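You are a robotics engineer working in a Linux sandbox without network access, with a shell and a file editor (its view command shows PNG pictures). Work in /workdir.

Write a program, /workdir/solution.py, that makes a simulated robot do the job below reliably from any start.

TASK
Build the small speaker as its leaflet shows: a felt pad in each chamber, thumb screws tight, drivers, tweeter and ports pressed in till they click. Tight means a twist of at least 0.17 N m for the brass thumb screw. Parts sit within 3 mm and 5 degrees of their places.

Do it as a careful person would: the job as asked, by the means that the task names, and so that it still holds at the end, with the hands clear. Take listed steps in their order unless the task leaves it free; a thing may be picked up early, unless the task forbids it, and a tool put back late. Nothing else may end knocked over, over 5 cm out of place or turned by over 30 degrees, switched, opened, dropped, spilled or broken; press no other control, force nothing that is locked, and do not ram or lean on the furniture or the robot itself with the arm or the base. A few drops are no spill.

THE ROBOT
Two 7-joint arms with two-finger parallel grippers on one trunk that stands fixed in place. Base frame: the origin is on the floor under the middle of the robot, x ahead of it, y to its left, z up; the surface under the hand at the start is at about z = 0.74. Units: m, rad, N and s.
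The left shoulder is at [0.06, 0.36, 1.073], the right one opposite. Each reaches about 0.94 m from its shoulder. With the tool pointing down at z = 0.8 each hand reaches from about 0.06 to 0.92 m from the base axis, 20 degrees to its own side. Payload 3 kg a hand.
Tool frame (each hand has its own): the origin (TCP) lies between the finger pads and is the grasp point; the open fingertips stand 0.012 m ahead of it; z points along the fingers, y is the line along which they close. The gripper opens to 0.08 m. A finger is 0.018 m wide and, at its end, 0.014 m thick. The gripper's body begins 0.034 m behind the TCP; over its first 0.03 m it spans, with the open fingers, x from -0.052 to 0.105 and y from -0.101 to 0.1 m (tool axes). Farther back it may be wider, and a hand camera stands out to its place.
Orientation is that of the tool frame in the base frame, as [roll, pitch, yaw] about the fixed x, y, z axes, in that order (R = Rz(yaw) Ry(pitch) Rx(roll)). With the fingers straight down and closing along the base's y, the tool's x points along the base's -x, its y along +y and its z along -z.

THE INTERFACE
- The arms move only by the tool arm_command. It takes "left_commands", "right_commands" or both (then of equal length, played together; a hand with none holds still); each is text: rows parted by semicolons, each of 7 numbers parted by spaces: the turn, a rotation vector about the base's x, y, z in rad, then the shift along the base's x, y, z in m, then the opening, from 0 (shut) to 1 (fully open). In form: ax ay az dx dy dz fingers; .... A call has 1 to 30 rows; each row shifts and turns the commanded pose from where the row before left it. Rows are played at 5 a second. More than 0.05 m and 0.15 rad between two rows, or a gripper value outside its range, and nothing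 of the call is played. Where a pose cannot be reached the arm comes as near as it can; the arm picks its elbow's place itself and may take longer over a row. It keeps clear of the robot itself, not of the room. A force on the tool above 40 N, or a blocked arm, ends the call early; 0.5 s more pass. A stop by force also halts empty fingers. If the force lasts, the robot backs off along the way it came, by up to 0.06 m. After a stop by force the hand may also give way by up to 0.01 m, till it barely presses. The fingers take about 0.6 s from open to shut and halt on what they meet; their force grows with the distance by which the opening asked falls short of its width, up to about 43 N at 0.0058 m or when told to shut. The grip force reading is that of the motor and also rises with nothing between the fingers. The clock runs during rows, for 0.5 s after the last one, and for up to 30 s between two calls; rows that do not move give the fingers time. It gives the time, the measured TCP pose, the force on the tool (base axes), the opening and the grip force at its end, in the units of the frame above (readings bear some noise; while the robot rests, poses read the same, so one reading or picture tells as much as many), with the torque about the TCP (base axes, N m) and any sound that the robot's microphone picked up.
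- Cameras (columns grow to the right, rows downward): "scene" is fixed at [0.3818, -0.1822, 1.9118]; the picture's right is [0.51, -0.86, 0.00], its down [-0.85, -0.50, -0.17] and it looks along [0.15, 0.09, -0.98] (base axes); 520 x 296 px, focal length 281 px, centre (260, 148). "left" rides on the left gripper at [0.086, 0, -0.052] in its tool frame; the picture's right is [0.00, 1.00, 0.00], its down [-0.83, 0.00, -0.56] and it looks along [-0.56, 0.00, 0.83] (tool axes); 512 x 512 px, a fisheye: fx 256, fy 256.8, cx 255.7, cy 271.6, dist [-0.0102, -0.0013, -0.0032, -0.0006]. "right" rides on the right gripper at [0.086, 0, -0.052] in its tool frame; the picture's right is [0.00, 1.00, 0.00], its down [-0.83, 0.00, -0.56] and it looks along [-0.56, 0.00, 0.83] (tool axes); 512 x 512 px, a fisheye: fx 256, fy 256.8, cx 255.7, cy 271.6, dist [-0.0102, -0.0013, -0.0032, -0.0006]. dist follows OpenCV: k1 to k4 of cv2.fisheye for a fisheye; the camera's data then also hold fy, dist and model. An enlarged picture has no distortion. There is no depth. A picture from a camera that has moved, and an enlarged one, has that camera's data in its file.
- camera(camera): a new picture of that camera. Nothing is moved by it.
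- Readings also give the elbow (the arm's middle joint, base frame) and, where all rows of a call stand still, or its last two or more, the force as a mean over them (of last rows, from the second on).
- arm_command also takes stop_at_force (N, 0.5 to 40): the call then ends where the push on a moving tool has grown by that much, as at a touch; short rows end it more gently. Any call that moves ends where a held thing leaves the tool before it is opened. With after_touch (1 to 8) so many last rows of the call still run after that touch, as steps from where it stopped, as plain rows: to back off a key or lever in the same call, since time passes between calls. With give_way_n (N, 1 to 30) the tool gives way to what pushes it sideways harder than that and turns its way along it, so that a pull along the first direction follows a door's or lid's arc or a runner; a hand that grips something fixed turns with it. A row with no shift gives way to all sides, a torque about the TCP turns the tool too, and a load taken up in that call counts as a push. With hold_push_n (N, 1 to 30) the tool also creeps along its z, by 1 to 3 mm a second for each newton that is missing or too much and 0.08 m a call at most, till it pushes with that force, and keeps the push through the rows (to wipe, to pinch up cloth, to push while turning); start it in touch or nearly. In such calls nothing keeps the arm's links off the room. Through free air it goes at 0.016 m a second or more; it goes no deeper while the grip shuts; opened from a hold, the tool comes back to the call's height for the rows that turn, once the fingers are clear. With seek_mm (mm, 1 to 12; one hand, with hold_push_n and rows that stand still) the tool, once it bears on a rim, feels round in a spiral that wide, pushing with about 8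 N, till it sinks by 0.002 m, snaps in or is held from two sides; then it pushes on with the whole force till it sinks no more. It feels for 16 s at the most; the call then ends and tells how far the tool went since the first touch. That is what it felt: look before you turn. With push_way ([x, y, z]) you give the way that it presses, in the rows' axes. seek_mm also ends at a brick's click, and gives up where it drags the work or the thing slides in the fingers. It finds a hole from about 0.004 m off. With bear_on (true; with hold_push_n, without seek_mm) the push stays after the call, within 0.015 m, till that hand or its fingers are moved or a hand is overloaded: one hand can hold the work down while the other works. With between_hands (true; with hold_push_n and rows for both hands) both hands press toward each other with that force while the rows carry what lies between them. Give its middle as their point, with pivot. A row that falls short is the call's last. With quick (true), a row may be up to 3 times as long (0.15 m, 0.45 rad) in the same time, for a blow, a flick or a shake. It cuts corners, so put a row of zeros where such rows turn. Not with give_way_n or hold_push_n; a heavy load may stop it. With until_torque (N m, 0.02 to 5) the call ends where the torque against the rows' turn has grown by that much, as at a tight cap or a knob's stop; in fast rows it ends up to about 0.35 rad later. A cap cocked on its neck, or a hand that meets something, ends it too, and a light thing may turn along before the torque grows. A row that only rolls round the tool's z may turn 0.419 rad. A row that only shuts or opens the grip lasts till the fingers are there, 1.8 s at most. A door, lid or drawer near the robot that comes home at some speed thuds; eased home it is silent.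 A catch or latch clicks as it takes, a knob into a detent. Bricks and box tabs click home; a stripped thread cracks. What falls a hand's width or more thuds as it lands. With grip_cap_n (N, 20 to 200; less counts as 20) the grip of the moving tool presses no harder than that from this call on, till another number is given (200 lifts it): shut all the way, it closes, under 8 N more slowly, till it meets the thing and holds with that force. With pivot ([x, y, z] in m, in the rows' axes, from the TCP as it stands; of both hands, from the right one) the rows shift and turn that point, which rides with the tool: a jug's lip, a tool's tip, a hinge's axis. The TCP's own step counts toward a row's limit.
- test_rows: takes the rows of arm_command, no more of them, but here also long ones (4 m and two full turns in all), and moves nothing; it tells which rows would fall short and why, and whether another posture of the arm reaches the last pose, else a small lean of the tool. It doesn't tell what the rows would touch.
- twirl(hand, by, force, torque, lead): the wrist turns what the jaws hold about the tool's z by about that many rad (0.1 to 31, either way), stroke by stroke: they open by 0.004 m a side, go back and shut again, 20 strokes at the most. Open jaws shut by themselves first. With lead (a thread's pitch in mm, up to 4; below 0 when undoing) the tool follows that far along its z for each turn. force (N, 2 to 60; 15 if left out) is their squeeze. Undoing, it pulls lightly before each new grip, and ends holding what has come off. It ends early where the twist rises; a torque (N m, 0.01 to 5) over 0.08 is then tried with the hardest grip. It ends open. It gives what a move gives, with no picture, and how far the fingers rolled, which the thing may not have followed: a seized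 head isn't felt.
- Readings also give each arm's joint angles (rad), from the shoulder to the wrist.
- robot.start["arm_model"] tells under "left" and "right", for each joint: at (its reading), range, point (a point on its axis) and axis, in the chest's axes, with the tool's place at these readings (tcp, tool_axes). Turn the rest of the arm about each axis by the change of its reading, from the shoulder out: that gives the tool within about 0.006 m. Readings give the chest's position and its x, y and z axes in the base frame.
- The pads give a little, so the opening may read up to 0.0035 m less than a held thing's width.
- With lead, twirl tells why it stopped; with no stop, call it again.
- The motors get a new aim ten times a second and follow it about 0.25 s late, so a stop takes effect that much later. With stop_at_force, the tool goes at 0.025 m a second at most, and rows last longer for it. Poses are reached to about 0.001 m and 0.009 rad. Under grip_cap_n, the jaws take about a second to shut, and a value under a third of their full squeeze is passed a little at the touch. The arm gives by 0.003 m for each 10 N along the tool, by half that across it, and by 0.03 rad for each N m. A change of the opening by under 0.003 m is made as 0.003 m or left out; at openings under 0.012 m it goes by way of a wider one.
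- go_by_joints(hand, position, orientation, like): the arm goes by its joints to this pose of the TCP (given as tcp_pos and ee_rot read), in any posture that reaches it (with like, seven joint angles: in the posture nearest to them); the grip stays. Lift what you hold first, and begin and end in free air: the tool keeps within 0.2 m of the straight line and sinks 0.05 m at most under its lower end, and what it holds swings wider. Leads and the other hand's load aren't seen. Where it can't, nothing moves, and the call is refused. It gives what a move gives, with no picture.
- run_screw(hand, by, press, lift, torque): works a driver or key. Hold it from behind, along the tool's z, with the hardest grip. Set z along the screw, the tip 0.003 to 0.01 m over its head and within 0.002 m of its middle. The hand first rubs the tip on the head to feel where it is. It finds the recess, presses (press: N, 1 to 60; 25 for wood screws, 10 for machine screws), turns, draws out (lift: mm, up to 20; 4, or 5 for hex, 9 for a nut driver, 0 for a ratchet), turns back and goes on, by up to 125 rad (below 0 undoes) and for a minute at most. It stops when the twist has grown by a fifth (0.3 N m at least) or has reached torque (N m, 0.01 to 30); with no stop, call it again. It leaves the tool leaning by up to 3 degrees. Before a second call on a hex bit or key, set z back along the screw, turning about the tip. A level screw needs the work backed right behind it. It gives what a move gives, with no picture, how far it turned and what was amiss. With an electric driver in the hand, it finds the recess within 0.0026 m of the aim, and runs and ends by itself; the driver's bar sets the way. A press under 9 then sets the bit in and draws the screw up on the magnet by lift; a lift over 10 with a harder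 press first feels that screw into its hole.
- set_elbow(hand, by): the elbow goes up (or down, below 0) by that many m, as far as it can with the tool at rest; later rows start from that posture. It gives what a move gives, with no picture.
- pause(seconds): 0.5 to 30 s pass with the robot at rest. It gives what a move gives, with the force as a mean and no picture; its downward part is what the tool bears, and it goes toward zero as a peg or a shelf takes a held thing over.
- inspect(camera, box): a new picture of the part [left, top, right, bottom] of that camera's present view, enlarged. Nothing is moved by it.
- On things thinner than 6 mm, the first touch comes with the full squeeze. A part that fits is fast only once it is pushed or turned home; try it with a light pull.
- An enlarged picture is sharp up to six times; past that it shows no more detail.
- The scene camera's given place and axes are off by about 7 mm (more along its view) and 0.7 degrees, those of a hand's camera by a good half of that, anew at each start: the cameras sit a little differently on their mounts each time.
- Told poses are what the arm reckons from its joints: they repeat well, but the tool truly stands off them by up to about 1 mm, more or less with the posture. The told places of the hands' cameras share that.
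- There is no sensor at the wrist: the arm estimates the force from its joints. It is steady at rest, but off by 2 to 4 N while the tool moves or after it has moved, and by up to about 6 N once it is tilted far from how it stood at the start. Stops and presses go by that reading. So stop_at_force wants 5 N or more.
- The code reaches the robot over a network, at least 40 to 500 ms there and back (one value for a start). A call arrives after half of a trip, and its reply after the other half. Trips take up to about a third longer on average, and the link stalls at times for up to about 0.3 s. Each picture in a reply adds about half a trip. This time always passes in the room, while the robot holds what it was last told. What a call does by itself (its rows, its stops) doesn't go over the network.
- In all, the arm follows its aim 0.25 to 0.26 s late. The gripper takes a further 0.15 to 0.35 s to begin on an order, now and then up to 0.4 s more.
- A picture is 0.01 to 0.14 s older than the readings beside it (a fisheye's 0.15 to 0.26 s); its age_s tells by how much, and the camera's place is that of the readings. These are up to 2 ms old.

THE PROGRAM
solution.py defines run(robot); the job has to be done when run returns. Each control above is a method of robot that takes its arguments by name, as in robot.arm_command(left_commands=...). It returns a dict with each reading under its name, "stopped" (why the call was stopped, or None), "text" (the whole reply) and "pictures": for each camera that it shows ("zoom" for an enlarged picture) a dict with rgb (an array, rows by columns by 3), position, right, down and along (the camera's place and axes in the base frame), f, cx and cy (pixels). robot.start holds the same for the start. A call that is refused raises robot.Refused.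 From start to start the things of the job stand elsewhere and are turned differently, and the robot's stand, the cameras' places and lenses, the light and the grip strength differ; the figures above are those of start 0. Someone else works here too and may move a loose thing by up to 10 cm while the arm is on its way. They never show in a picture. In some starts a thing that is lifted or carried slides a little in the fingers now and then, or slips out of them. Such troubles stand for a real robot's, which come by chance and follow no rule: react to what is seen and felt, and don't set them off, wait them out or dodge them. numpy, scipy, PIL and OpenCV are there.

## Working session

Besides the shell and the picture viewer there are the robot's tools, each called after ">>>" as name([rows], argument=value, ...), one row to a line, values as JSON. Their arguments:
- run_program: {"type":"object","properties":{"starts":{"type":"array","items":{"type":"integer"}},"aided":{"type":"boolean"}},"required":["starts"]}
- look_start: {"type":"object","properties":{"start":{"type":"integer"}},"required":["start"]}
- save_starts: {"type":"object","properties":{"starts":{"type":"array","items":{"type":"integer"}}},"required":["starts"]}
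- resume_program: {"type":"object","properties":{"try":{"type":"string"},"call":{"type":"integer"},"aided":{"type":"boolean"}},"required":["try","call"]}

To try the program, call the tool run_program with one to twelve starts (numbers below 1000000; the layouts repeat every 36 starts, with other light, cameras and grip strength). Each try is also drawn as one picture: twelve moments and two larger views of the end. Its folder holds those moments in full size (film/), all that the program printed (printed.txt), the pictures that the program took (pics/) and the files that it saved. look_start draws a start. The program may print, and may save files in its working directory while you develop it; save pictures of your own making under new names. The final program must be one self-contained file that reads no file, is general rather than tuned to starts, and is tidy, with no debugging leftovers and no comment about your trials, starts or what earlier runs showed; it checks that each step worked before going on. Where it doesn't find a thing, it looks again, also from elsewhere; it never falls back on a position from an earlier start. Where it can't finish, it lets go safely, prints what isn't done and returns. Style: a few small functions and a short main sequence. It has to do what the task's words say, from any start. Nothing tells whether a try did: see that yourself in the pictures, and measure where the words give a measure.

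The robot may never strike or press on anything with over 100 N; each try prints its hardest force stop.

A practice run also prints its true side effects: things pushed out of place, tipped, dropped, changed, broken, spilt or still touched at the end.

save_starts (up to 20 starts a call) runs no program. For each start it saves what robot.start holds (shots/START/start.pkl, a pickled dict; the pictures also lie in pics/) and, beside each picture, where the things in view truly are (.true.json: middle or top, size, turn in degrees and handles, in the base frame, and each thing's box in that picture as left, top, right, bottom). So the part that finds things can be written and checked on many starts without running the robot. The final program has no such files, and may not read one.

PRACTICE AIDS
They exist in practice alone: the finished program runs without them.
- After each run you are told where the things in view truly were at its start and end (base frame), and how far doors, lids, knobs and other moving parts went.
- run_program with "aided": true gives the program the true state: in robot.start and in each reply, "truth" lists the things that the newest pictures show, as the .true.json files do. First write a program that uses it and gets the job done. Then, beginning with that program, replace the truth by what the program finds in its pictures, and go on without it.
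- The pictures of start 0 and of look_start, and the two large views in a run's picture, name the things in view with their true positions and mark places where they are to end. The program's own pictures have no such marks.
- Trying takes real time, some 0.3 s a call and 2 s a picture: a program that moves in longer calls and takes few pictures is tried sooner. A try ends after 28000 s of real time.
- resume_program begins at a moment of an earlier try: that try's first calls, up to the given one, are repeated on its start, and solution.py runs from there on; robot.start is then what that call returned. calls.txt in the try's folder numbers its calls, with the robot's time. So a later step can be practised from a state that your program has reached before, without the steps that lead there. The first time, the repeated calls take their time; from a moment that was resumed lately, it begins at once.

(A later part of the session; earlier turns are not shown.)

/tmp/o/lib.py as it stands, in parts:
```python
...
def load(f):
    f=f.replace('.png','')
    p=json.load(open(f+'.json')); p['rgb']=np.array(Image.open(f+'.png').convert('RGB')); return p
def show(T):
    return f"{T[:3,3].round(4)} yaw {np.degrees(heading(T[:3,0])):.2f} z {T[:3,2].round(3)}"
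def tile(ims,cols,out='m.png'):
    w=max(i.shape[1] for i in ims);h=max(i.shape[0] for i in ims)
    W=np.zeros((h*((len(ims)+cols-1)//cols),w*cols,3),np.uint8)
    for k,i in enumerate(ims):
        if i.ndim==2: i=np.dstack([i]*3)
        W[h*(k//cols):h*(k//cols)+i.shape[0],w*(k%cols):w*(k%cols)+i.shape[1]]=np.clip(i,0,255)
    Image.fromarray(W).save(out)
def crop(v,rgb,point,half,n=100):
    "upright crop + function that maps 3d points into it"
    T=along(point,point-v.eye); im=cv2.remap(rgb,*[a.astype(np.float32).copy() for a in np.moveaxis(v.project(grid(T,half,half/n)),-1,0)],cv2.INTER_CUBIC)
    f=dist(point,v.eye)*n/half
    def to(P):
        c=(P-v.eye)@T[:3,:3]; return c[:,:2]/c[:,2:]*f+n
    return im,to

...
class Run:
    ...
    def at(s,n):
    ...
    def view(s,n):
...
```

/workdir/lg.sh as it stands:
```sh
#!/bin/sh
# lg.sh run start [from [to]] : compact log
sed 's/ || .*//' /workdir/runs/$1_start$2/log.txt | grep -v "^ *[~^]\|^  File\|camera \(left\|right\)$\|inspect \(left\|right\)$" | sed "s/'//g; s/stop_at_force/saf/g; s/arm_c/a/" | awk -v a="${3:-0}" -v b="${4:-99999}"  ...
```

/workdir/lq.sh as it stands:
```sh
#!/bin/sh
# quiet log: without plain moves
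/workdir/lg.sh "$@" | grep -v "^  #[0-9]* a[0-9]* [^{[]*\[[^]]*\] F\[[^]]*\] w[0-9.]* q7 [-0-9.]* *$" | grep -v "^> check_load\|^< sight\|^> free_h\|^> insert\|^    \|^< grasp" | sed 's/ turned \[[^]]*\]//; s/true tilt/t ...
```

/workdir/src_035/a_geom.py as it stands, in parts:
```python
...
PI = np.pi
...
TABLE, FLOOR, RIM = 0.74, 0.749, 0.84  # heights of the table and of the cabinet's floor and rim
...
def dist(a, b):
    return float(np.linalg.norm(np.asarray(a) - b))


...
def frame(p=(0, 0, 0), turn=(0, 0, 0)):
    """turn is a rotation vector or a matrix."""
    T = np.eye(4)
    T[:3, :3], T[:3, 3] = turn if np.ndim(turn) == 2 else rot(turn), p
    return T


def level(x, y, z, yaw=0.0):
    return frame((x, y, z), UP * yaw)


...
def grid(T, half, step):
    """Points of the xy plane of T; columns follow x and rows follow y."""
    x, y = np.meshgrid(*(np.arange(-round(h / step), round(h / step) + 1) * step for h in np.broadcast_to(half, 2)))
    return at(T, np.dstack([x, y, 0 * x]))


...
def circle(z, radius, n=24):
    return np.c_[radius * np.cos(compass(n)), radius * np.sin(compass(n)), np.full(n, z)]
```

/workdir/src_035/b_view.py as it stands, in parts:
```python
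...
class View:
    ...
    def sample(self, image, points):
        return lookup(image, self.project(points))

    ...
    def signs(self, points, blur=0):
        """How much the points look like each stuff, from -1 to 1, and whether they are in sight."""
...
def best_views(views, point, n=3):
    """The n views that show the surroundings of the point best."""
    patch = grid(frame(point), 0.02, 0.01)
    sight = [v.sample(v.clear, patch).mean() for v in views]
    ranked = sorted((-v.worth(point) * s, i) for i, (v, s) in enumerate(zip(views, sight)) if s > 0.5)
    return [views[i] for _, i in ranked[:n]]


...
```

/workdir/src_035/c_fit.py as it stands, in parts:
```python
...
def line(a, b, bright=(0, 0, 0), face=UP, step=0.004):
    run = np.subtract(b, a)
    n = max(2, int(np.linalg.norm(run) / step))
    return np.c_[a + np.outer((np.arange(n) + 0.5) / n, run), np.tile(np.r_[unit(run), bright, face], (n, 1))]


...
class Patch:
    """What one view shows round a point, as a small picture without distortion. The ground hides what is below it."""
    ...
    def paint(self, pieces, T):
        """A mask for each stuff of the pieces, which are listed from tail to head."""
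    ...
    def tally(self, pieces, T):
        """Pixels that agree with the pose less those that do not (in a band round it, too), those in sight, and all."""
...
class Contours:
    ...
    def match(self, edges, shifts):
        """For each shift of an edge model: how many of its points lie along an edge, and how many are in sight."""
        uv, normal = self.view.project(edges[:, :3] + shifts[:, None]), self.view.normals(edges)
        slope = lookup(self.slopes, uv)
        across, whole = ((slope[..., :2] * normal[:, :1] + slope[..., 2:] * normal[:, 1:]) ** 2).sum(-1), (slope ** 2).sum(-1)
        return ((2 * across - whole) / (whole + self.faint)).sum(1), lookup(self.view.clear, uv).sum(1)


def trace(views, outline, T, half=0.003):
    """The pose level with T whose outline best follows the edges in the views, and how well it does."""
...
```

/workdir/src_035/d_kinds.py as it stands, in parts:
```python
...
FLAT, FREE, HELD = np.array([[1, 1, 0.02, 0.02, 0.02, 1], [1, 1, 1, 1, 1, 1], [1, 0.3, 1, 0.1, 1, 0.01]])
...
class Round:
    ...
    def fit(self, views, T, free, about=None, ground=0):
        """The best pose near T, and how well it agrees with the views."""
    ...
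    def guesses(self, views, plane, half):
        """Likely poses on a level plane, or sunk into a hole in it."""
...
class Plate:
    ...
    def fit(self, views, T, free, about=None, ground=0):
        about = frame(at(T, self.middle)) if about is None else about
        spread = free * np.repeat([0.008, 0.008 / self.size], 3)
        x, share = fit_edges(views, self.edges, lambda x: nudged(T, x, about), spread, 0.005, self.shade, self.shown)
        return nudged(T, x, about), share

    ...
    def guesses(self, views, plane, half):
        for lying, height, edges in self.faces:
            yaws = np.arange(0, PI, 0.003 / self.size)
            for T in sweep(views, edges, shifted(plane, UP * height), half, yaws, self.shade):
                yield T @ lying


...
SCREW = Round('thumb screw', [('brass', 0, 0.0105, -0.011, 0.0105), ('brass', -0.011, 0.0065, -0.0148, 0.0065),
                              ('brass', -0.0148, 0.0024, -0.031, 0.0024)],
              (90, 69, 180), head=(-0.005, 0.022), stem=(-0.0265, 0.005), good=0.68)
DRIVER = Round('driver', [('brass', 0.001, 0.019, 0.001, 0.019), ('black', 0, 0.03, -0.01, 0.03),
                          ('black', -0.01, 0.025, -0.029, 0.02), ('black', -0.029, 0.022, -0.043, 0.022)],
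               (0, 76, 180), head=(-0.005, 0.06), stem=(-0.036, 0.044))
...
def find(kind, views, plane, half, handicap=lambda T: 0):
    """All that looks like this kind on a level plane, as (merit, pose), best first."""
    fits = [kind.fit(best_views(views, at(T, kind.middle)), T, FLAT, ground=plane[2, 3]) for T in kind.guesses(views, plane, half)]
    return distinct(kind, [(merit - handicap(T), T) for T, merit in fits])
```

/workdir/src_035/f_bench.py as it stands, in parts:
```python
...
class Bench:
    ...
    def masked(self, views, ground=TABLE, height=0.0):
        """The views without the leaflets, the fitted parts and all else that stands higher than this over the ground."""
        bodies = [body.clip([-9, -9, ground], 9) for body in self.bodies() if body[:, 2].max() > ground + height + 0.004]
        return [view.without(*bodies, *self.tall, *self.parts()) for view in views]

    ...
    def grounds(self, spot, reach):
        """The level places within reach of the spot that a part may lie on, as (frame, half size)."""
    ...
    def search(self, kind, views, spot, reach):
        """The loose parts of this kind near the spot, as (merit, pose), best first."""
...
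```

```bash
cd /workdir && W=190 ./lq.sh 035 77 | grep -vE 'in_hand|check_load|fit hover' | awk '/fetch ===== thumb screw \(1/{f=1} f' | head -100
```

```text
> fetch ===== thumb screw (1 to go) after call 378
< search 3s thumb screw 0.51 [ 0.634 -0.122  0.754] t69 | 0.48 [ 0.478 -0.253  0.795] t146
> survey 
> go_by_joints right [-0.717 -0.787  0.787  2.686  0.583  1.147 -0.365] -> [-0.0692 -0.4745  0.1681  2.6462  0.0931  0.9661  0.0278]
  #399 go_by t1461.6 R p[0.4226,-0.318,1.0507] F[0.3,-0.4,0.9] w0.0252 q7 -0.18  
  #400 go_by t1463.0 R p[0.4396,-0.3206,1.0332] F[1.2,0.3,0.3] w0.0252 q7 0.031  
< find_speaker 6s True [0.4269 0.0182 0.8399] yaw 5.4 tilt 0
< search 11s thumb screw 0.52 [ 0.489 -0.242  0.789] t37 | 0.45 [ 0.624 -0.136  0.787] t44 | -0.08 [0.562 0.078 0.85 ] t90 | -0.09 [0.628 0.015 0.854] t0 | -0.10 [ 0.638 -0.     0.854] t69 |
< search 2s thumb screw 0.64 [ 0.64  -0.13   0.754] t69 | 0.56 [ 0.48  -0.256  0.804] t51
< locate 29s [ 0.6397 -0.1296  0.7537] yaw -134.6 tilt 69 
< plan 10s right final False w 0 lean 14 cam -170
  fit pick thumb screw merit 0.62 moved [-19.5  -3.3   0. ] 
!! fetch: the thumb screw is no longer there
> fetch ===== thumb screw (1 to go) after call 415
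< search 2s thumb screw 0.48 [ 0.607 -0.135  0.797] t51
< search 1s thumb screw 0.60 [ 0.482 -0.232  0.826] t26 | 0.56 [ 0.608 -0.144  0.803] t48
> survey 
< find_speaker 4s True [0.4269 0.0183 0.8398] yaw 5.4 tilt 0
< search 10s thumb screw 0.51 [ 0.479 -0.253  0.793] t64 | 0.43 [ 0.625 -0.144  0.788] t50 | 0.34 [0.69  0.059 0.759] t18 | -0.02 [0.504 0.59  0.75 ] t90 | -0.03 [0.552 0.07  0.854] t0 | -0.
< search 2s thumb screw 0.64 [ 0.48  -0.256  0.805] t49 | 0.39 [ 0.649 -0.121  0.75 ] t90
< locate 27s [ 0.4802 -0.2562  0.8049] yaw -169.1 tilt 49 
< plan 2s right final True w 0.022 lean 19 cam -129
  fit pick thumb screw merit 0.63 moved [-10.2 -15.6   0. ] 
!! fetch: the thumb screw is no longer there
> fetch ===== thumb screw (1 to go) after call 455
< search 2s thumb screw 0.47 [ 0.492 -0.255  0.74 ] t180 | 0.43 [ 0.65  -0.123  0.75 ] t90
< search 1s thumb screw 0.59 [ 0.481 -0.232  0.827] t28 | 0.56 [ 0.608 -0.138  0.803] t51
< search 2s thumb screw 0.41 [0.689 0.061 0.76 ] t5
> survey 
< find_speaker 4s True [0.4269 0.0182 0.8396] yaw 5.4 tilt 0
< search 7s thumb screw 0.43 [ 0.604 -0.137  0.788] t46 | 0.41 [ 0.478 -0.25   0.795] t64 | 0.38 [0.69  0.059 0.761] t15 | -0.02 [0.504 0.59  0.75 ] t90 | -0.06 [ 0.563 -0.009  0.85 ] t90 | 
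< search 1s thumb screw 0.63 [ 0.497 -0.229  0.827] t44 | 0.52 [ 0.607 -0.142  0.797] t150
< locate 25s [ 0.4971 -0.2291  0.8269] yaw -15.4 tilt 44 
< plan 1s right final True w 0.022 lean 24 cam -173
  fit pick thumb screw merit 0.59 moved [-12.7 -10.8   0. ] 
!! fetch: the thumb screw is no longer there
> fetch ===== thumb screw (1 to go) after call 501
< find_speaker 3s True [0.4279 0.0194 0.84  ] yaw 5.2 tilt 0
< search 2s thumb screw 0.51 [ 0.633 -0.128  0.754] t69 | 0.51 [ 0.493 -0.259  0.74 ] t180
< search 2s thumb screw 0.44 [ 0.624 -0.148  0.782] t119 | 0.43 [ 0.485 -0.252  0.754] t69
< search 1s thumb screw 0.39 [0.689 0.061 0.76 ] t9
> survey 
< find_speaker 5s True [0.4269 0.0183 0.8397] yaw 5.4 tilt 0
< search 8s thumb screw 0.44 [ 0.624 -0.145  0.787] t46 | 0.36 [ 0.479 -0.251  0.794] t65 | -0.07 [0.557 0.071 0.85 ] t90 | -0.07 [ 0.563 -0.009  0.85 ] t90 | -0.07 [0.631 0.02  0.854] t0 | 
< search 2s thumb screw 0.57 [ 0.607 -0.142  0.803] t50 | 0.52 [ 0.487 -0.256  0.75 ] t90
< search 2s thumb screw 0.46 [ 0.612 -0.13   0.783] t115 | 0.42 [ 0.485 -0.253  0.754] t69
> survey 
> go_by_joints left [ 0.827 -0.67  -0.803  2.677 -0.55   1.035  0.445] -> [-0.1258 -0.3859  0.1397  2.6244  0.0668  0.9008 -0.0378]
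  #556 go_by t1871.5 L p[0.4431,0.361,1.0432] F[-1.6,-0.2,0.0] w0.0325 q7 0.192  
  #557 go_by t1873.0 L p[0.4586,0.3546,1.0157] F[-1.4,0.2,0.7] w0.0325 q7 -0.033  
< find_speaker 5s True [0.427  0.0183 0.8399] yaw 5.4 tilt 0
< search 10s thumb screw 0.50 [ 0.604 -0.139  0.787] t38 | 0.37 [0.69  0.059 0.761] t15 | 0.37 [ 0.476 -0.252  0.795] t61 | -0.03 [0.552 0.07  0.854] t0 | -0.06 [ 0.564 -0.01   0.85 ] t90 | 
< search 1s thumb screw 0.52 [ 0.479 -0.256  0.754] t69 | 0.45 [ 0.621 -0.142  0.74 ] t180
< locate 55s [ 0.4787 -0.2555  0.7537] yaw 90.1 tilt 69 
< plan 46s NONE
> drag 
!! drag: no hand gets to the thumb screw
> make_room 
< search 2s driver 1.18 [ 0.487 -0.253  0.783] t0 | 1.07 [ 0.616 -0.141  0.783] t0
< search 2s port 0.53 [ 0.591 -0.14   0.757] t83 | 0.00 [ 0.461 -0.256  0.757] t83
< search 4s tweeter 0.73 [ 0.596 -0.157  0.765] t67 | 0.01 [ 0.496 -0.274  0.766] t54 | -0.10 [ 0.464 -0.256  0.775] t51
< search 2s felt pad 0.41 [ 0.444 -0.248  0.767] t90 | 0.09 [ 0.615 -0.146  0.756] t66 | -0.07 [ 0.486 -0.26   0.767] t90 | -0.11 [ 0.51  -0.258  0.767] t90 | -0.14 [ 0.471 -0.237  0.767] t9
< search 1s thumb screw 0.47 [ 0.497 -0.252  0.74 ] t180
!! make_room: no room can be made for the hand
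> fetch ===== thumb screw (1 to go) after call 585
< search 1s thumb screw 0.35 [0.689 0.062 0.76 ] t9
< search 3s thumb screw 0.45 [ 0.495 -0.254  0.74 ] t180 | 0.39 [ 0.65  -0.121  0.75 ] t90
< search 1s thumb screw 0.49 [ 0.477 -0.255  0.796] t148
> survey 
< find_speaker 7s True [0.427  0.0183 0.8398] yaw 5.4 tilt 0
< search 12s thumb screw 0.44 [ 0.604 -0.137  0.787] t44 | 0.39 [ 0.475 -0.253  0.797] t62 | -0.02 [0.504 0.59  0.75 ] t90 | -0.07 [ 0.562 -0.01   0.85 ] t90 | -0.07 [0.631 0.02  0.854] t0 |
< search 2s thumb screw 0.53 [ 0.489 -0.258  0.754] t69 | 0.46 [ 0.605 -0.14   0.793] t144
< search 3s thumb screw 0.46 [ 0.65 -0.12  0.75] t90 | 0.45 [ 0.492 -0.254  0.74 ] t180
> survey 
> go_by_joints right [-0.567 -0.553  0.553  2.691  0.344  0.96  -0.288] -> [-0.1489 -0.3856  0.1344  2.6245  0.0644  0.9006 -0.0642]
  #651 go_by t2163.4 R p[0.4588,-0.3658,1.0155] F[0.3,-0.5,0.6] w0.0412 q7 -0.065  
< find_speaker 7s True [0.427  0.0181 0.8399] yaw 5.4 tilt 0
< search 9s thumb screw 0.43 [ 0.604 -0.138  0.788] t46 | 0.34 [ 0.474 -0.252  0.795] t68 | 0.32 [0.689 0.059 0.759] t18 | -0.02 [0.552 0.071 0.854] t0 | -0.07 [ 0.563 -0.009  0.85 ] t90 | -
< search 1s thumb screw 0.52 [ 0.489 -0.257  0.754] t69 | 0.50 [ 0.607 -0.139  0.795] t148
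< locate 66s [ 0.4886 -0.2569  0.7537] yaw 45.3 tilt 69 
< plan 38s NONE
> drag 
!! drag: no hand gets to the thumb screw
> make_room 
< search 2s driver 1.19 [ 0.486 -0.253  0.783] t0 | 1.08 [ 0.616 -0.142  0.783] t0
< search 3s port 0.53 [ 0.592 -0.14   0.757] t83 | 0.02 [ 0.502 -0.281  0.757] t83 | -0.17 [ 0.471 -0.251  0.74 ] t180
< search 7s tweeter 0.74 [ 0.595 -0.157  0.765] t67 | 0.04 [ 0.497 -0.274  0.77 ] t48 | -0.15 [ 0.468 -0.261  0.771] t56 | -0.68 [ 0.611 -0.12   0.765] t67 | -0.77 [ 0.626 -0.084  0.74 ] t18
< search 3s felt pad 0.43 [ 0.445 -0.247  0.767] t90 | 0.06 [ 0.616 -0.146  0.755] t66 | -0.07 [ 0.487 -0.259  0.767] t90 | -0.11 [ 0.51  -0.258  0.767] t90 | -0.16 [ 0.486 -0.252  0.767] t9
< search 1s thumb screw 0.41 [ 0.488 -0.25   0.754] t69
!! make_room: no room can be made for the hand
> fetch ===== thumb screw (1 to go) after call 670
< search 2s thumb screw 0.45 [ 0.65 -0.12  0.75] t90 | 0.43 [ 0.487 -0.254  0.754] t69
< search 1s thumb screw 0.36 [0.689 0.061 0.76 ] t8
< search 1s thumb screw 0.45 [ 0.496 -0.252  0.74 ] t180
> survey 
< find_speaker 5s True [0.4269 0.0182 0.8399] yaw 5.4 tilt 0
< search 12s thumb screw 0.47 [ 0.604 -0.137  0.787] t41 | 0.43 [ 0.479 -0.253  0.796] t62 | 0.37 [0.689 0.059 0.759] t20 | -0.03 [0.551 0.07  0.854] t0 | -0.05 [ 0.562 -0.009  0.85 ] t90 | 
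< search 2s thumb screw 0.56 [ 0.608 -0.139  0.804] t48 | 0.52 [ 0.489 -0.26   0.754] t69
< search 2s thumb screw 0.46 [ 0.621 -0.149  0.785] t116 | 0.44 [ 0.491 -0.254  0.74 ] t180
< search 2s thumb screw 0.38 [0.69  0.06  0.761] t17
```

View /workdir/runs/035_start74/film.png

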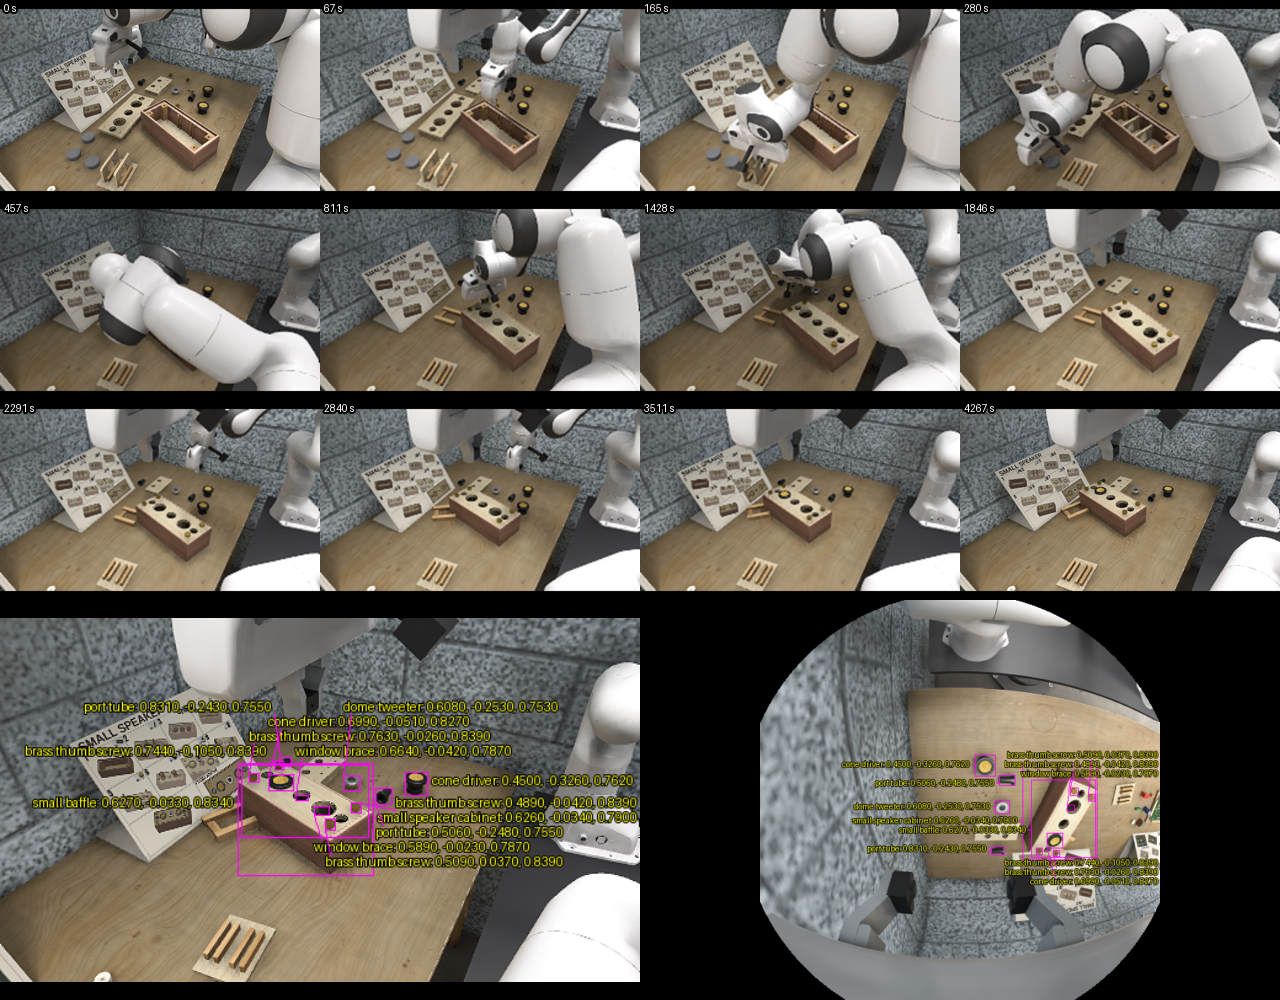

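```bash
cd /workdir && grep -hE '^< learn_bench|^> best_found|^!!' runs/035_start74/log.txt | head -12 | cut -c1-220; cat > t115.py <<'E'
from lib import *
R=Run(35,74); b=R.at(392); L=R.log
i=[k for k,l in enumerate(L) if l.startswith('> fetch ===== driver (2')][0]; j=[k for k,l in enumerate(L) if k>i and l.startswith('> survey')][0]
ns=[int(m[1]) for l in L[j:] if (m:=re.match(r'  #(\d+) camera',l))][:8]; print(ns, b.low,b.high,[a.camera.wood for a in b.arms])
vs=[R.view(n) for n in ns]; pickle.dump(ns,open('ns74.pkl','wb'))
print([(round(m,2),T[:3,3].round(3)) for m,T in b.search(DRIVER,vs,np.array([0.6,0,TABLE]),0.7)[:8]])
sh=b.masked(vs,TABLE,0.4*DRIVER.length); plane,half=b.grounds(np.array([0.6,0,TABLE]),0.7)[0]
print(sorted({tuple(at(T,DRIVER.middle)[:2].round(2)) for T in DRIVER.guesses(sh,plane,half)}))
print([(round(m,2),T[:3,3].round(3)) for m,T in find(DRIVER,sh,plane,half)[:8]])
tile([v.rgb for v in vs[4:]],2)
E
python t115.py; cat src/b_view.py
```

```text
> best_found leaflet [(0.73, '[0.831  0.0272 0.74  ] yaw 91.4 tilt 0')]
> best_found leaflet [(0.76, '[0.7848 0.7692 0.7408] yaw 90.0 tilt 0'), (0.33, '[0.7665 0.5597 0.7402] yaw 179.7 tilt 0')]
> best_found baffle [(0.86, '[0.7056 0.0461 0.7744] yaw 95.4 tilt 0'), (0.24, '[ 0.7207 -0.1013  0.7741] yaw 96.1 tilt 0')]
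> best_found brace [(0.83, '[0.5125 0.3231 0.8249] yaw 99.9 tilt 0'), (0.83, '[0.5637 0.3324 0.825 ] yaw 100.2 tilt 0'), (0.21, '[ 0.8083 -0.1502  0.825 ] yaw 89.8 tilt 0')]
< learn_bench 47s low [ 0.214 -0.562] blocks ['[0.7056 0.0461 0.7624] yaw 95.4 tilt 0', '[0.5381 0.3278 0.767 ] yaw 99.9 tilt 0']
!! fetch: the felt pad is no longer there
!! fetch: no good grip on the driver was found
!! fetch: no hand gets to the driver
!! locate: no loose driver was found
[400, 402, 404, 406, 409, 414, 416, 418] [ 0.214 -0.562] [1.     0.5992] [array([0.402 , 0.0453, 4.803 ], dtype=float32), array([0.3597, 0.0322, 4.9992], dtype=float32)]
[(np.float64(0.51), array([0.52 , 0.03 , 0.816])), (np.float64(0.44), array([0.37 , 0.088, 0.802])), (np.float64(-0.11), array([ 0.243, -0.584,  0.741])), (np.float64(-0.13), array([0.415, 0.061, 0.82 ])), (np.float64(-0.16), array([ 0.239, -0.576,  0.772])), (np.float64(-0.17), array([0.447, 0.058, 0.841])), (np.float64(-0.24), array([ 0.319, -0.584,  0.741])), (np.float64(-0.25), array([ 0.46 , -0.589,  0.741]))]
[(np.float64(0.22), np.float64(-0.55)), (np.float64(0.31), np.float64(-0.55)), (np.float64(0.42), np.float64(-0.18)), (np.float64(0.45), np.float64(-0.55)), (np.float64(0.46), np.float64(-0.33)), (np.float64(0.51), np.float64(-0.24)), (np.float64(0.56), np.float64(-0.55)), (np.float64(0.61), np.float64(-0.26)), (np.float64(0.62), np.float64(0.49)), (np.float64(0.62), np.float64(0.57)), (np.float64(0.67), np.float64(-0.55)), (np.float64(0.69), np.float64(0.49)), (np.float64(0.7), np.float64(0.57)), (np.float64(0.77), np.float64(-0.55)), (np.float64(0.83), np.float64(-0.24)), (np.float64(1.0), np.float64(-0.55))]
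[(np.float64(0.87), array([ 0.246, -0.584,  0.741])), (np.float64(0.84), array([ 0.239, -0.575,  0.772])), (np.float64(0.72), array([ 0.46 , -0.589,  0.741])), (np.float64(0.71), array([ 0.356, -0.577,  0.772])), (np.float64(0.71), array([ 0.774, -0.59 ,  0.741])), (np.float64(0.71), array([ 0.318, -0.587,  0.741])), (np.float64(0.7), array([ 0.474, -0.596,  0.772])), (np.float64(0.69), array([ 0.569, -0.591,  0.741]))]
# ---------------------------------------------------------------- pictures

def lookup(image, uv):
    uv = uv.astype(np.float32)
    return cv2.remap(image, uv[..., 0].copy(), uv[..., 1].copy(), cv2.INTER_LINEAR)


class Camera:
    """What is learnt about one hand camera: how it sits on its mount, how far its arm's readings are off, and the table's tint."""

    def __init__(self):
        self.mount, self.offset, self.wood = np.zeros(6), np.zeros(3), np.zeros(3, np.float32)


class View:
    """One picture. clear is 1 where nothing is known to be in the way."""

    def __init__(self, picture, camera):
        u, _, vt = np.linalg.svd(np.c_[picture['right'], picture['down'], picture['along']])
        self.camera, self.told = camera, frame(picture['position'], u @ vt)
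        self.focal = np.array([picture['f'], picture.get('fy', picture['f'])])
        self.centre, self.lens = np.array([picture['cx'], picture['cy']]), picture.get('dist')
        rgb = cv2.GaussianBlur(picture['rgb'].astype(np.float32), (0, 0), 0.7)
        r, g, b = np.log(cv2.split(rgb + 6))
        self.tint = np.dstack([r - b, g - (r + b) / 2, (r + g + b) / 3])  # warmth, green, light
        self.glare = (rgb[..., :2].min(2) > 246).astype(np.float32)
        self.shade = {'light': rgb.mean(2), 'warmth': 100 * (r - b)}
        self.clear = np.zeros(r.shape, np.float32)
        self.clear[3:-3, 3:-3] = 1
        if self.lens is not None:
            self.clear *= cv2.circle(0 * self.clear, tuple(self.centre.astype(int).tolist()), 266, 1, -1)
        self.settle()

    def settle(self):
        self.T = shifted(self.told, self.camera.offset) @ frame(self.camera.mount[:3], self.camera.mount[3:])
        self.eye = self.T[:3, 3]

    def project(self, points):
        c = (np.asarray(points) - self.eye) @ self.T[:3, :3]
        if self.lens is None:
            return c[..., :2] / np.maximum(c[..., 2:], 1e-3) * self.focal + self.centre
        r = np.maximum(np.hypot(c[..., 0], c[..., 1]), 1e-9)
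        off = np.arctan2(r, c[..., 2])
        bent = off * np.polyval([*self.lens[::-1], 1], np.minimum(off, 1.5) ** 2)
        return c[..., :2] * (bent / r)[..., None] * self.focal + self.centre

    def normals(self, edges):
        """The ways across the edges in the picture."""
        return unit(self.project(edges[:, :3] + 1e-3 * edges[:, 3:6]) - self.project(edges[:, :3]))[:, ::-1] * [-1, 1]

    def sample(self, image, points):
        return lookup(image, self.project(points))

    def without(self, *bodies):
        """This view with the given convex bodies (clouds of points) blotted out."""
        other = copy(self)
        other.clear = self.clear.copy()
        for points in bodies:
            points = points[unit(points - self.eye) @ self.T[:3, 2] > 0.05]
            if len(points):
                hull = cv2.convexHull(self.project(points).round().astype(np.int32))
                cv2.drawContours(cv2.fillConvexPoly(other.clear, hull, 0), [hull], 0, 0, 3)
        return other

    def signs(self, points, blur=0):
        """How much the points look like each stuff, from -1 to 1, and whether they are in sight."""
        uv = self.project(points)
        warmth, green, light = cv2.split(lookup(self.tint, uv) - self.camera.wood)
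        clear = (lookup(self.clear, uv) > 0.99).astype(np.float32)
        if blur:
            light -= cv2.GaussianBlur(light * clear, (0, 0), blur) / (cv2.GaussianBlur(clear, (0, 0), blur) + 1e-6)
        elif clear.any():
            light -= np.percentile(light[clear > 0], 70)
        grey = np.minimum(-warmth / 0.08 - 2.5, light / 0.2 + 5)
        signs = {'grey': grey, 'black': np.maximum(grey, (-light - 2 * warmth - 0.85) / 0.3),
                 'brass': np.maximum(np.minimum(green / 0.03 - 2, warmth / 0.05 + 6), np.minimum(light / 0.1 - 4, 0)),
                 'red': np.minimum(-green / 0.02 - 1.5, warmth / 0.05 + 5)}
        sure = clear * (1 - lookup(self.glare, uv))
        return {stuff: np.clip(sign, -1, 1) * sure for stuff, sign in signs.items()}, clear

    def worth(self, points):
        """Near, steep views are worth most."""
        ray = self.eye - points
        return np.maximum(ray[..., 2], 0) / (ray ** 2).sum(-1)


def best_views(views, point, n=3):
    """The n views that show the surroundings of the point best."""
    patch = grid(frame(point), 0.02, 0.01)
    sight = [v.sample(v.clear, patch).mean() for v in views]
    ranked = sorted((-v.worth(point) * s, i) for i, (v, s) in enumerate(zip(views, sight)) if s > 0.5)
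    return [views[i] for _, i in ranked[:n]]


def peaks(score, n, apart):
    """Row and column of the n highest peaks."""
    tops = np.argwhere((score >= cv2.dilate(score, np.ones((2 * apart + 1,) * 2))) & (score > 0))
    return sorted(map(tuple, tops), key=lambda i: -score[i])[:n]
```

View /workdir/m.png

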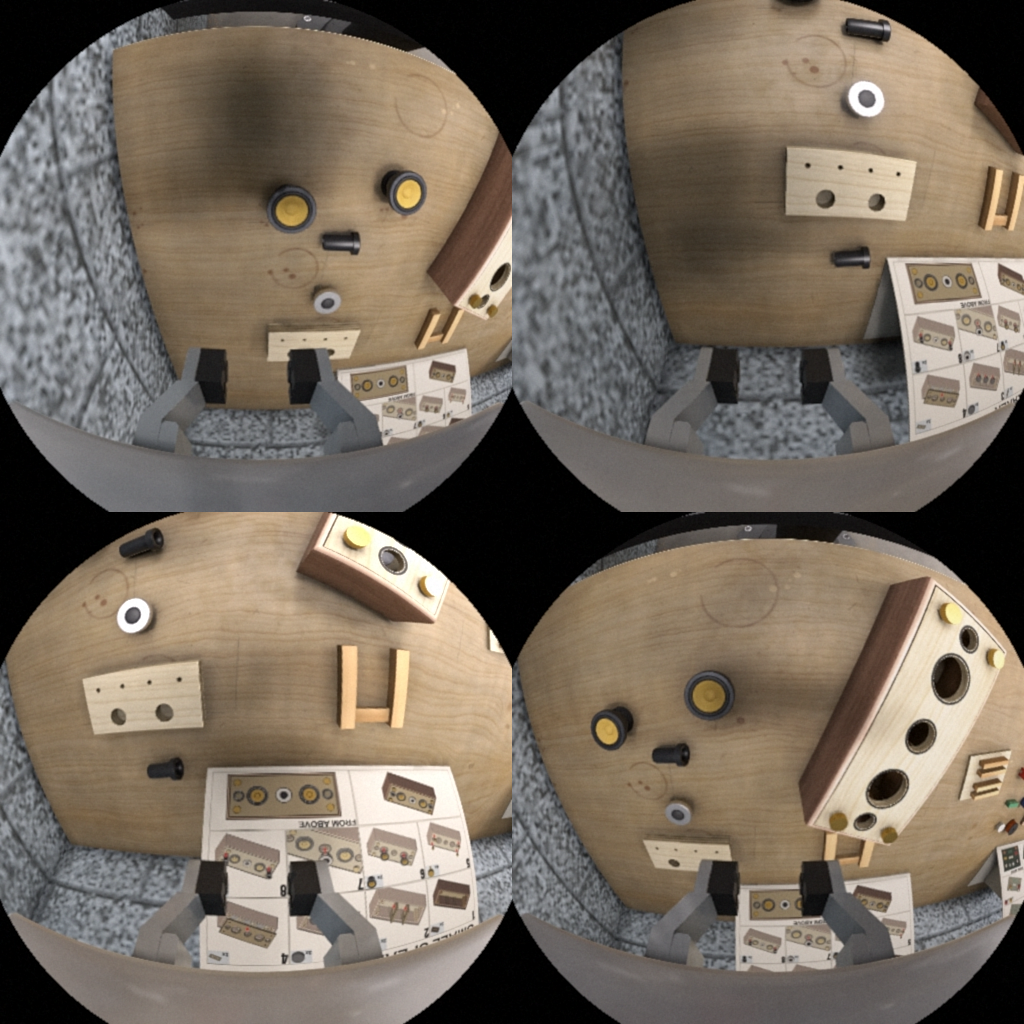

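```bash
cd /workdir && cat > t116.py <<'E'
from lib import *
R=Run(35,74); b=R.at(392); ns=pickle.load(open('ns74.pkl','rb'))
vs=[R.view(n) for n in ns]; sh=b.masked(vs,TABLE,0.4*DRIVER.length); plane,half=b.grounds(np.array([0.6,0,TABLE]),0.7)[0]
print([(float(round(m,2)),T[:3,3].round(3).tolist()) for m,T in find(DRIVER,sh,plane,half) if T[1,3]>-0.5][:8])
ims=[]
for p in ((0.416,-0.174),(0.45,-0.326)):
    T=frame((*p,0.783)); near=best_views(sh,at(T,DRIVER.middle)); T,m=DRIVER.fit(near,T,FLAT,ground=TABLE); print(m,show(T),trace(near,DRIVER.outline,T)[1])
    for v in near:
        P=Patch(v,at(T,DRIVER.middle),DRIVER.size*1.2+0.008,TABLE); print(P.tally(DRIVER.pieces,T), {k:round(float(P.signs[k][m].mean()),2) for k,m in P.paint(DRIVER.pieces,T)[0].items()}, (v.sample(v.tint,at(T,circle(0,0.012,12))[None])[0].mean(0)-v.camera.wood).round(3))
        ims+=[crop(v,v.rgb,at(T,DRIVER.middle),DRIVER.size*1.2+0.008,80)[0],(P.signs['black']+1)*127,(P.signs['brass']+1)*127]
R=Run(35,77); L=R.log; b=R.at(501)
i=[k for k,l in enumerate(L) if l.startswith('< search') and '0.39 [0.689 0.061 0.76 ] t9' in l][0]
ns=[int(m[1]) for l in L[:i] if (m:=re.match(r'  #(\d+) camera',l))][-3:]; print(ns,[ (show(T),h) for T,h in b.blocks])
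for n in ns:
    v=R.view(n); p=np.array([0.682,0.053,0.751]); mv=b.masked([v],TABLE,0.4*SCREW.length)[0]
    ims+=[crop(v,v.rgb,p,0.06,80)[0],crop(v,v.rgb*(0.4+0.6*mv.clear[...,None]),p,0.06,80)[0],(Patch(v,p,0.06).signs['brass']+1)*127]
tile(ims,9)
E
python t116.py;  W=190 ./lq.sh 035 77 | grep -vE 'in_hand|check_load|fit hover' | awk '/fetch ===== thumb screw \(2/{f=1} f' | head -40
```

```text
[(0.65, [0.417, -0.174, 0.783]), (0.64, [0.45, -0.327, 0.783]), (0.14, [0.601, 0.579, 0.772]), (0.0, [0.784, 0.497, 0.772]), (-0.09, [0.624, -0.264, 0.772]), (-0.09, [0.452, -0.333, 0.772]), (-0.11, [0.418, -0.179, 0.772]), (-0.16, [0.511, -0.251, 0.741])]
0.6550495646651174 [ 0.4171 -0.1748  0.783 ] yaw 0.00 z [0. 0. 1.] 0.7390332154207848
(np.float32(5227.441), np.int64(7512), 7512) {'black': 0.53, 'brass': 0.96} [ 0.508  0.189 -0.398]
(np.float32(4344.967), np.int64(7601), 7601) {'black': 0.47, 'brass': 0.88} [0.454 0.19  0.133]
(np.float32(5262.0513), np.int64(7588), 7588) {'black': 0.58, 'brass': 1.0} [0.473 0.19  0.079]
0.6388806999612777 [ 0.45   -0.3279  0.783 ] yaw 0.00 z [0. 0. 1.] 0.7213353638996706
(np.float32(5290.963), np.int64(7504), 7504) {'black': 0.59, 'brass': 0.95} [ 0.522  0.201 -0.25 ]
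(np.float32(4550.884), np.int64(7613), 7613) {'black': 0.46, 'brass': 0.97} [ 0.474  0.188 -0.03 ]
(np.float32(4365.7627), np.int64(7273), 7273) {'black': 0.49, 'brass': 1.0} [ 0.421  0.173 -0.067]
[516, 518, 521] [('[0.7282 0.0755 0.7618] yaw 96.09 z [ 0.    -0.002  1.   ]', (0.048, 0.055)), ('[0.603  0.3632 0.767 ] yaw 83.97 z [0. 0. 1.]', (0.065, 0.05)), ('[ 0.7201 -0.2602  0.765 ] yaw 89.99 z [-0.002  0.001  1.   ]', (0.085, 0.0425))]
> fetch ===== thumb screw (2 to go) after call 337
< search 1s thumb screw 0.93 [ 0.644 -0.318  0.75 ] t90
< locate 3s [ 0.644  -0.3176  0.7505] yaw 131.6 tilt 90 
< plan 1s right final False w 0.005 lean 15 cam -83 meet [0.64  0.2   0.869] giver lean 45 cam -90 taker lean 45 cam 111
  fit pick thumb screw merit 0.95 moved [-0.8  1.9  0. ] 
  #348 a10 t1185.6 R p[0.647,-0.3433,0.7582] F[-0.3,-1.0,-0.8] w0.0141 q7 -1.679 {saf: 8} 
  #350 a12 t1190.0 R p[0.6467,-0.3433,0.7878] F[0.5,-0.6,-1.3] w0.0032 q7 -1.674 {saf: 15} 
> hand_over 
< slide 3s merit 0.28 moved [-0.5 -0.7 -2.2] turned 3
  #355 a8 t1206.7 L p[0.642,0.2025,0.8686] F[-0.7,-1.5,-1.3] w0.0416 q7 -1.897 {saf: 8} 
< slide 1s merit 0.98 moved [-1.8 -0.6  0.2] turned 2
  #366 a8 t1229.9 L p[0.2939,0.0435,0.8612] F[-1.7,-1.7,1.0] w0.0206 q7 -2.41 {saf: 8} [stopped in row 7 (left hand): TOUCH]
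< lower 0s True part [0.2914 0.0441 0.86  ] target [0.2912 0.0432 0.8591]
> finished [-0.131  0.041  0.019]
> go_by_joints left [-0.288 -0.161  1.278  2.719  0.353  0.524 -2.616] -> [ 0.8403 -0.0863  0.1007  2.7395  0.0375  0.5022 -2.439 ]
  #369 go_by t1234.1 L p[0.2953,0.039,0.893] F[-1.0,0.2,-0.9] w0.0696 q7 -2.519  
  #370 go_by t1235.9 L p[0.2918,0.0433,0.886] F[-0.4,0.1,-0.8] w0.0696 q7 -2.44  
  #375 a8 t1241.7 L p[0.293,0.0452,0.8608] F[-0.6,0.7,-0.6] w0.0336 q7 -2.473 {saf: 8} 
  #376 twirl t1306.0 L p[0.2914,0.0455,0.8595] F[-0.9,-0.1,0.8] w0.0326 q7 -3.161 {by: 31,force: 60,torque: 0.22,lead: 0.8} [fingers rolled: 16.406,strokes: 6]
  #377 twirl t1369.8 L p[0.2916,0.0458,0.8576] F[-0.7,-0.2,-0.1] w0.0326 q7 -3.211 {by: 31,force: 60,torque: 0.22,lead: 0.8} [fingers rolled: 15.708,strokes: 6]
  #378 twirl t1405.5 L p[0.2921,0.0459,0.8579] F[-1.0,-1.1,-0.2] w0.0325 q7 0.4 {by: 31,force: 60,torque: 0.22,lead: 0.8} [fingers rolled: 3.648,strokes: 4,stopped: the twist at the wrist ro
< finished 0s True
> fetch ===== thumb screw (1 to go) after call 378
< search 3s thumb screw 0.51 [ 0.634 -0.122  0.754] t69 | 0.48 [ 0.478 -0.253  0.795] t146
> survey 
> go_by_joints right [-0.717 -0.787  0.787  2.686  0.583  1.147 -0.365] -> [-0.0692 -0.4745  0.1681  2.6462  0.0931  0.9661  0.0278]
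  #399 go_by t1461.6 R p[0.4226,-0.318,1.0507] F[0.3,-0.4,0.9] w0.0252 q7 -0.18  
  #400 go_by t1463.0 R p[0.4396,-0.3206,1.0332] F[1.2,0.3,0.3] w0.0252 q7 0.031  
< find_speaker 6s True [0.4269 0.0182 0.8399] yaw 5.4 tilt 0
< search 11s thumb screw 0.52 [ 0.489 -0.242  0.789] t37 | 0.45 [ 0.624 -0.136  0.787] t44 | -0.08 [0.562 0.078 0.85 ] t90 | -0.09 [0.628 0.015 0.854] t0 | -0.10 [ 0.638 -0.     0.854] t69 |
< search 2s thumb screw 0.64 [ 0.64  -0.13   0.754] t69 | 0.56 [ 0.48  -0.256  0.804] t51
< locate 29s [ 0.6397 -0.1296  0.7537] yaw -134.6 tilt 69 
< plan 10s right final False w 0 lean 14 cam -170
  fit pick thumb screw merit 0.62 moved [-19.5  -3.3   0. ] 
!! fetch: the thumb screw is no longer there
> fetch ===== thumb screw (1 to go) after call 415
< search 2s thumb screw 0.48 [ 0.607 -0.135  0.797] t51
< search 1s thumb screw 0.60 [ 0.482 -0.232  0.826] t26 | 0.56 [ 0.608 -0.144  0.803] t48
> survey 
< find_speaker 4s True [0.4269 0.0183 0.8398] yaw 5.4 tilt 0
```

View /workdir/m.png

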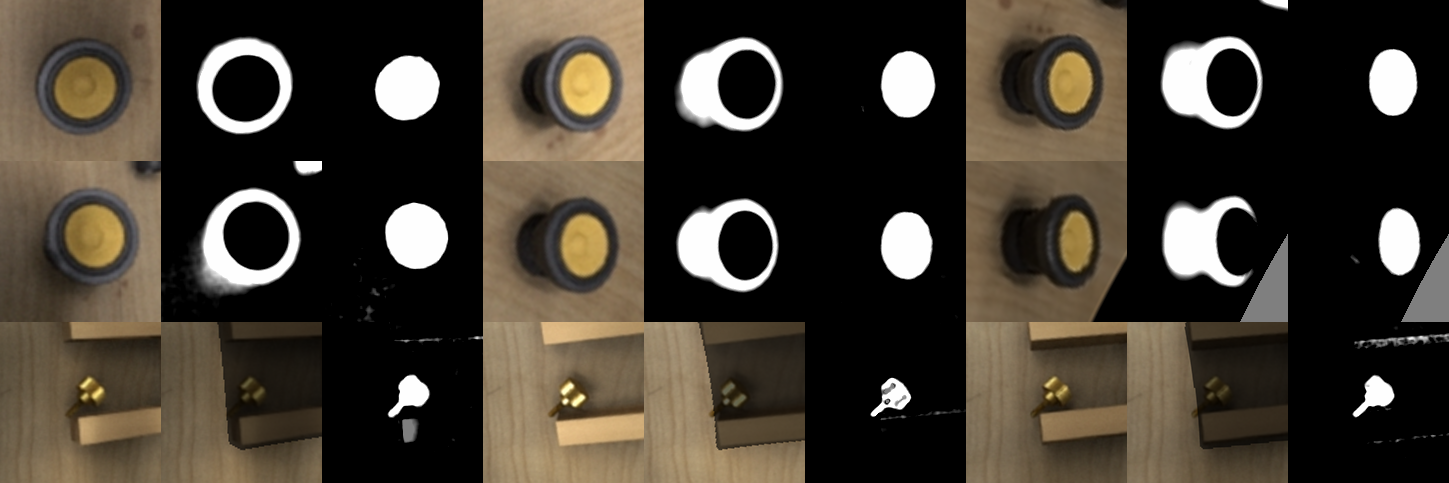

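```bash
cd /workdir && for s in 70 72 74 79 84; do echo "== $s"; grep -nE -B3 'above 40|too (high|large)|force on the tool (was|went|rose|exceeded)|blocked' runs/035_start$s/log.txt | cut -c1-250 | sed 's/ || .*//' | grep -vE 'camera|inspect' | head -12; done; cat > t117.py <<'E'
from lib import *
ims=[]
for s,c in ((74,392),(77,378),(45,400),(82,400)):
    R=Run(35,s); b=R.at(c); T=b.blocks[0][0]; T=T if T[0,1]>0 else T@level(0,0,0,PI)
    ns=[n for n,ctl,*_ in R.calls if ctl=='camera' and n>300]
    best=[]
    for n in ns[::2]:
        p=json.load(open(R.files[n][0].replace('.png','.json'))); e=np.array(p['position']); best.append((dist(e[:2],T[:2,3]),n))
    n=min(best)[1]; v=R.view(n); im=v.sample(v.rgb,grid(T,0.08,0.0005)).copy(); print(s,n,min(best)[0],show(T),im.shape)
    for k in range(-8,9):
        cv2.line(im,(160+20*k,0),(160+20*k,8 if k else 20),(0,255,0)); cv2.line(im,(0,160+20*k),(8 if k else 20,160+20*k),(0,255,0))
    for x in (1,-1): cv2.rectangle(im,(160+x*64,50),(160+x*96,270),(255,0,0))
    ims.append(im)
tile(ims,4)
E
python t117.py
```

```text
== 70
== 72
== 74
== 79
== 84
74 798 0.07256326470917321 [0.7056 0.0461 0.7624] yaw -84.64 z [0. 0. 1.] (321, 321, 3)
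77 518 0.06285553888327004 [0.7282 0.0755 0.7618] yaw -83.91 z [ 0.    -0.002  1.   ] (321, 321, 3)
45 384 0.19603076838277328 [0.8018 0.0679 0.7618] yaw -92.06 z [-0.001 -0.     1.   ] (321, 321, 3)
82 350 0.14343700862121478 [ 0.7421 -0.0824  0.762 ] yaw -85.63 z [-0.     0.001  1.   ] (321, 321, 3)
```

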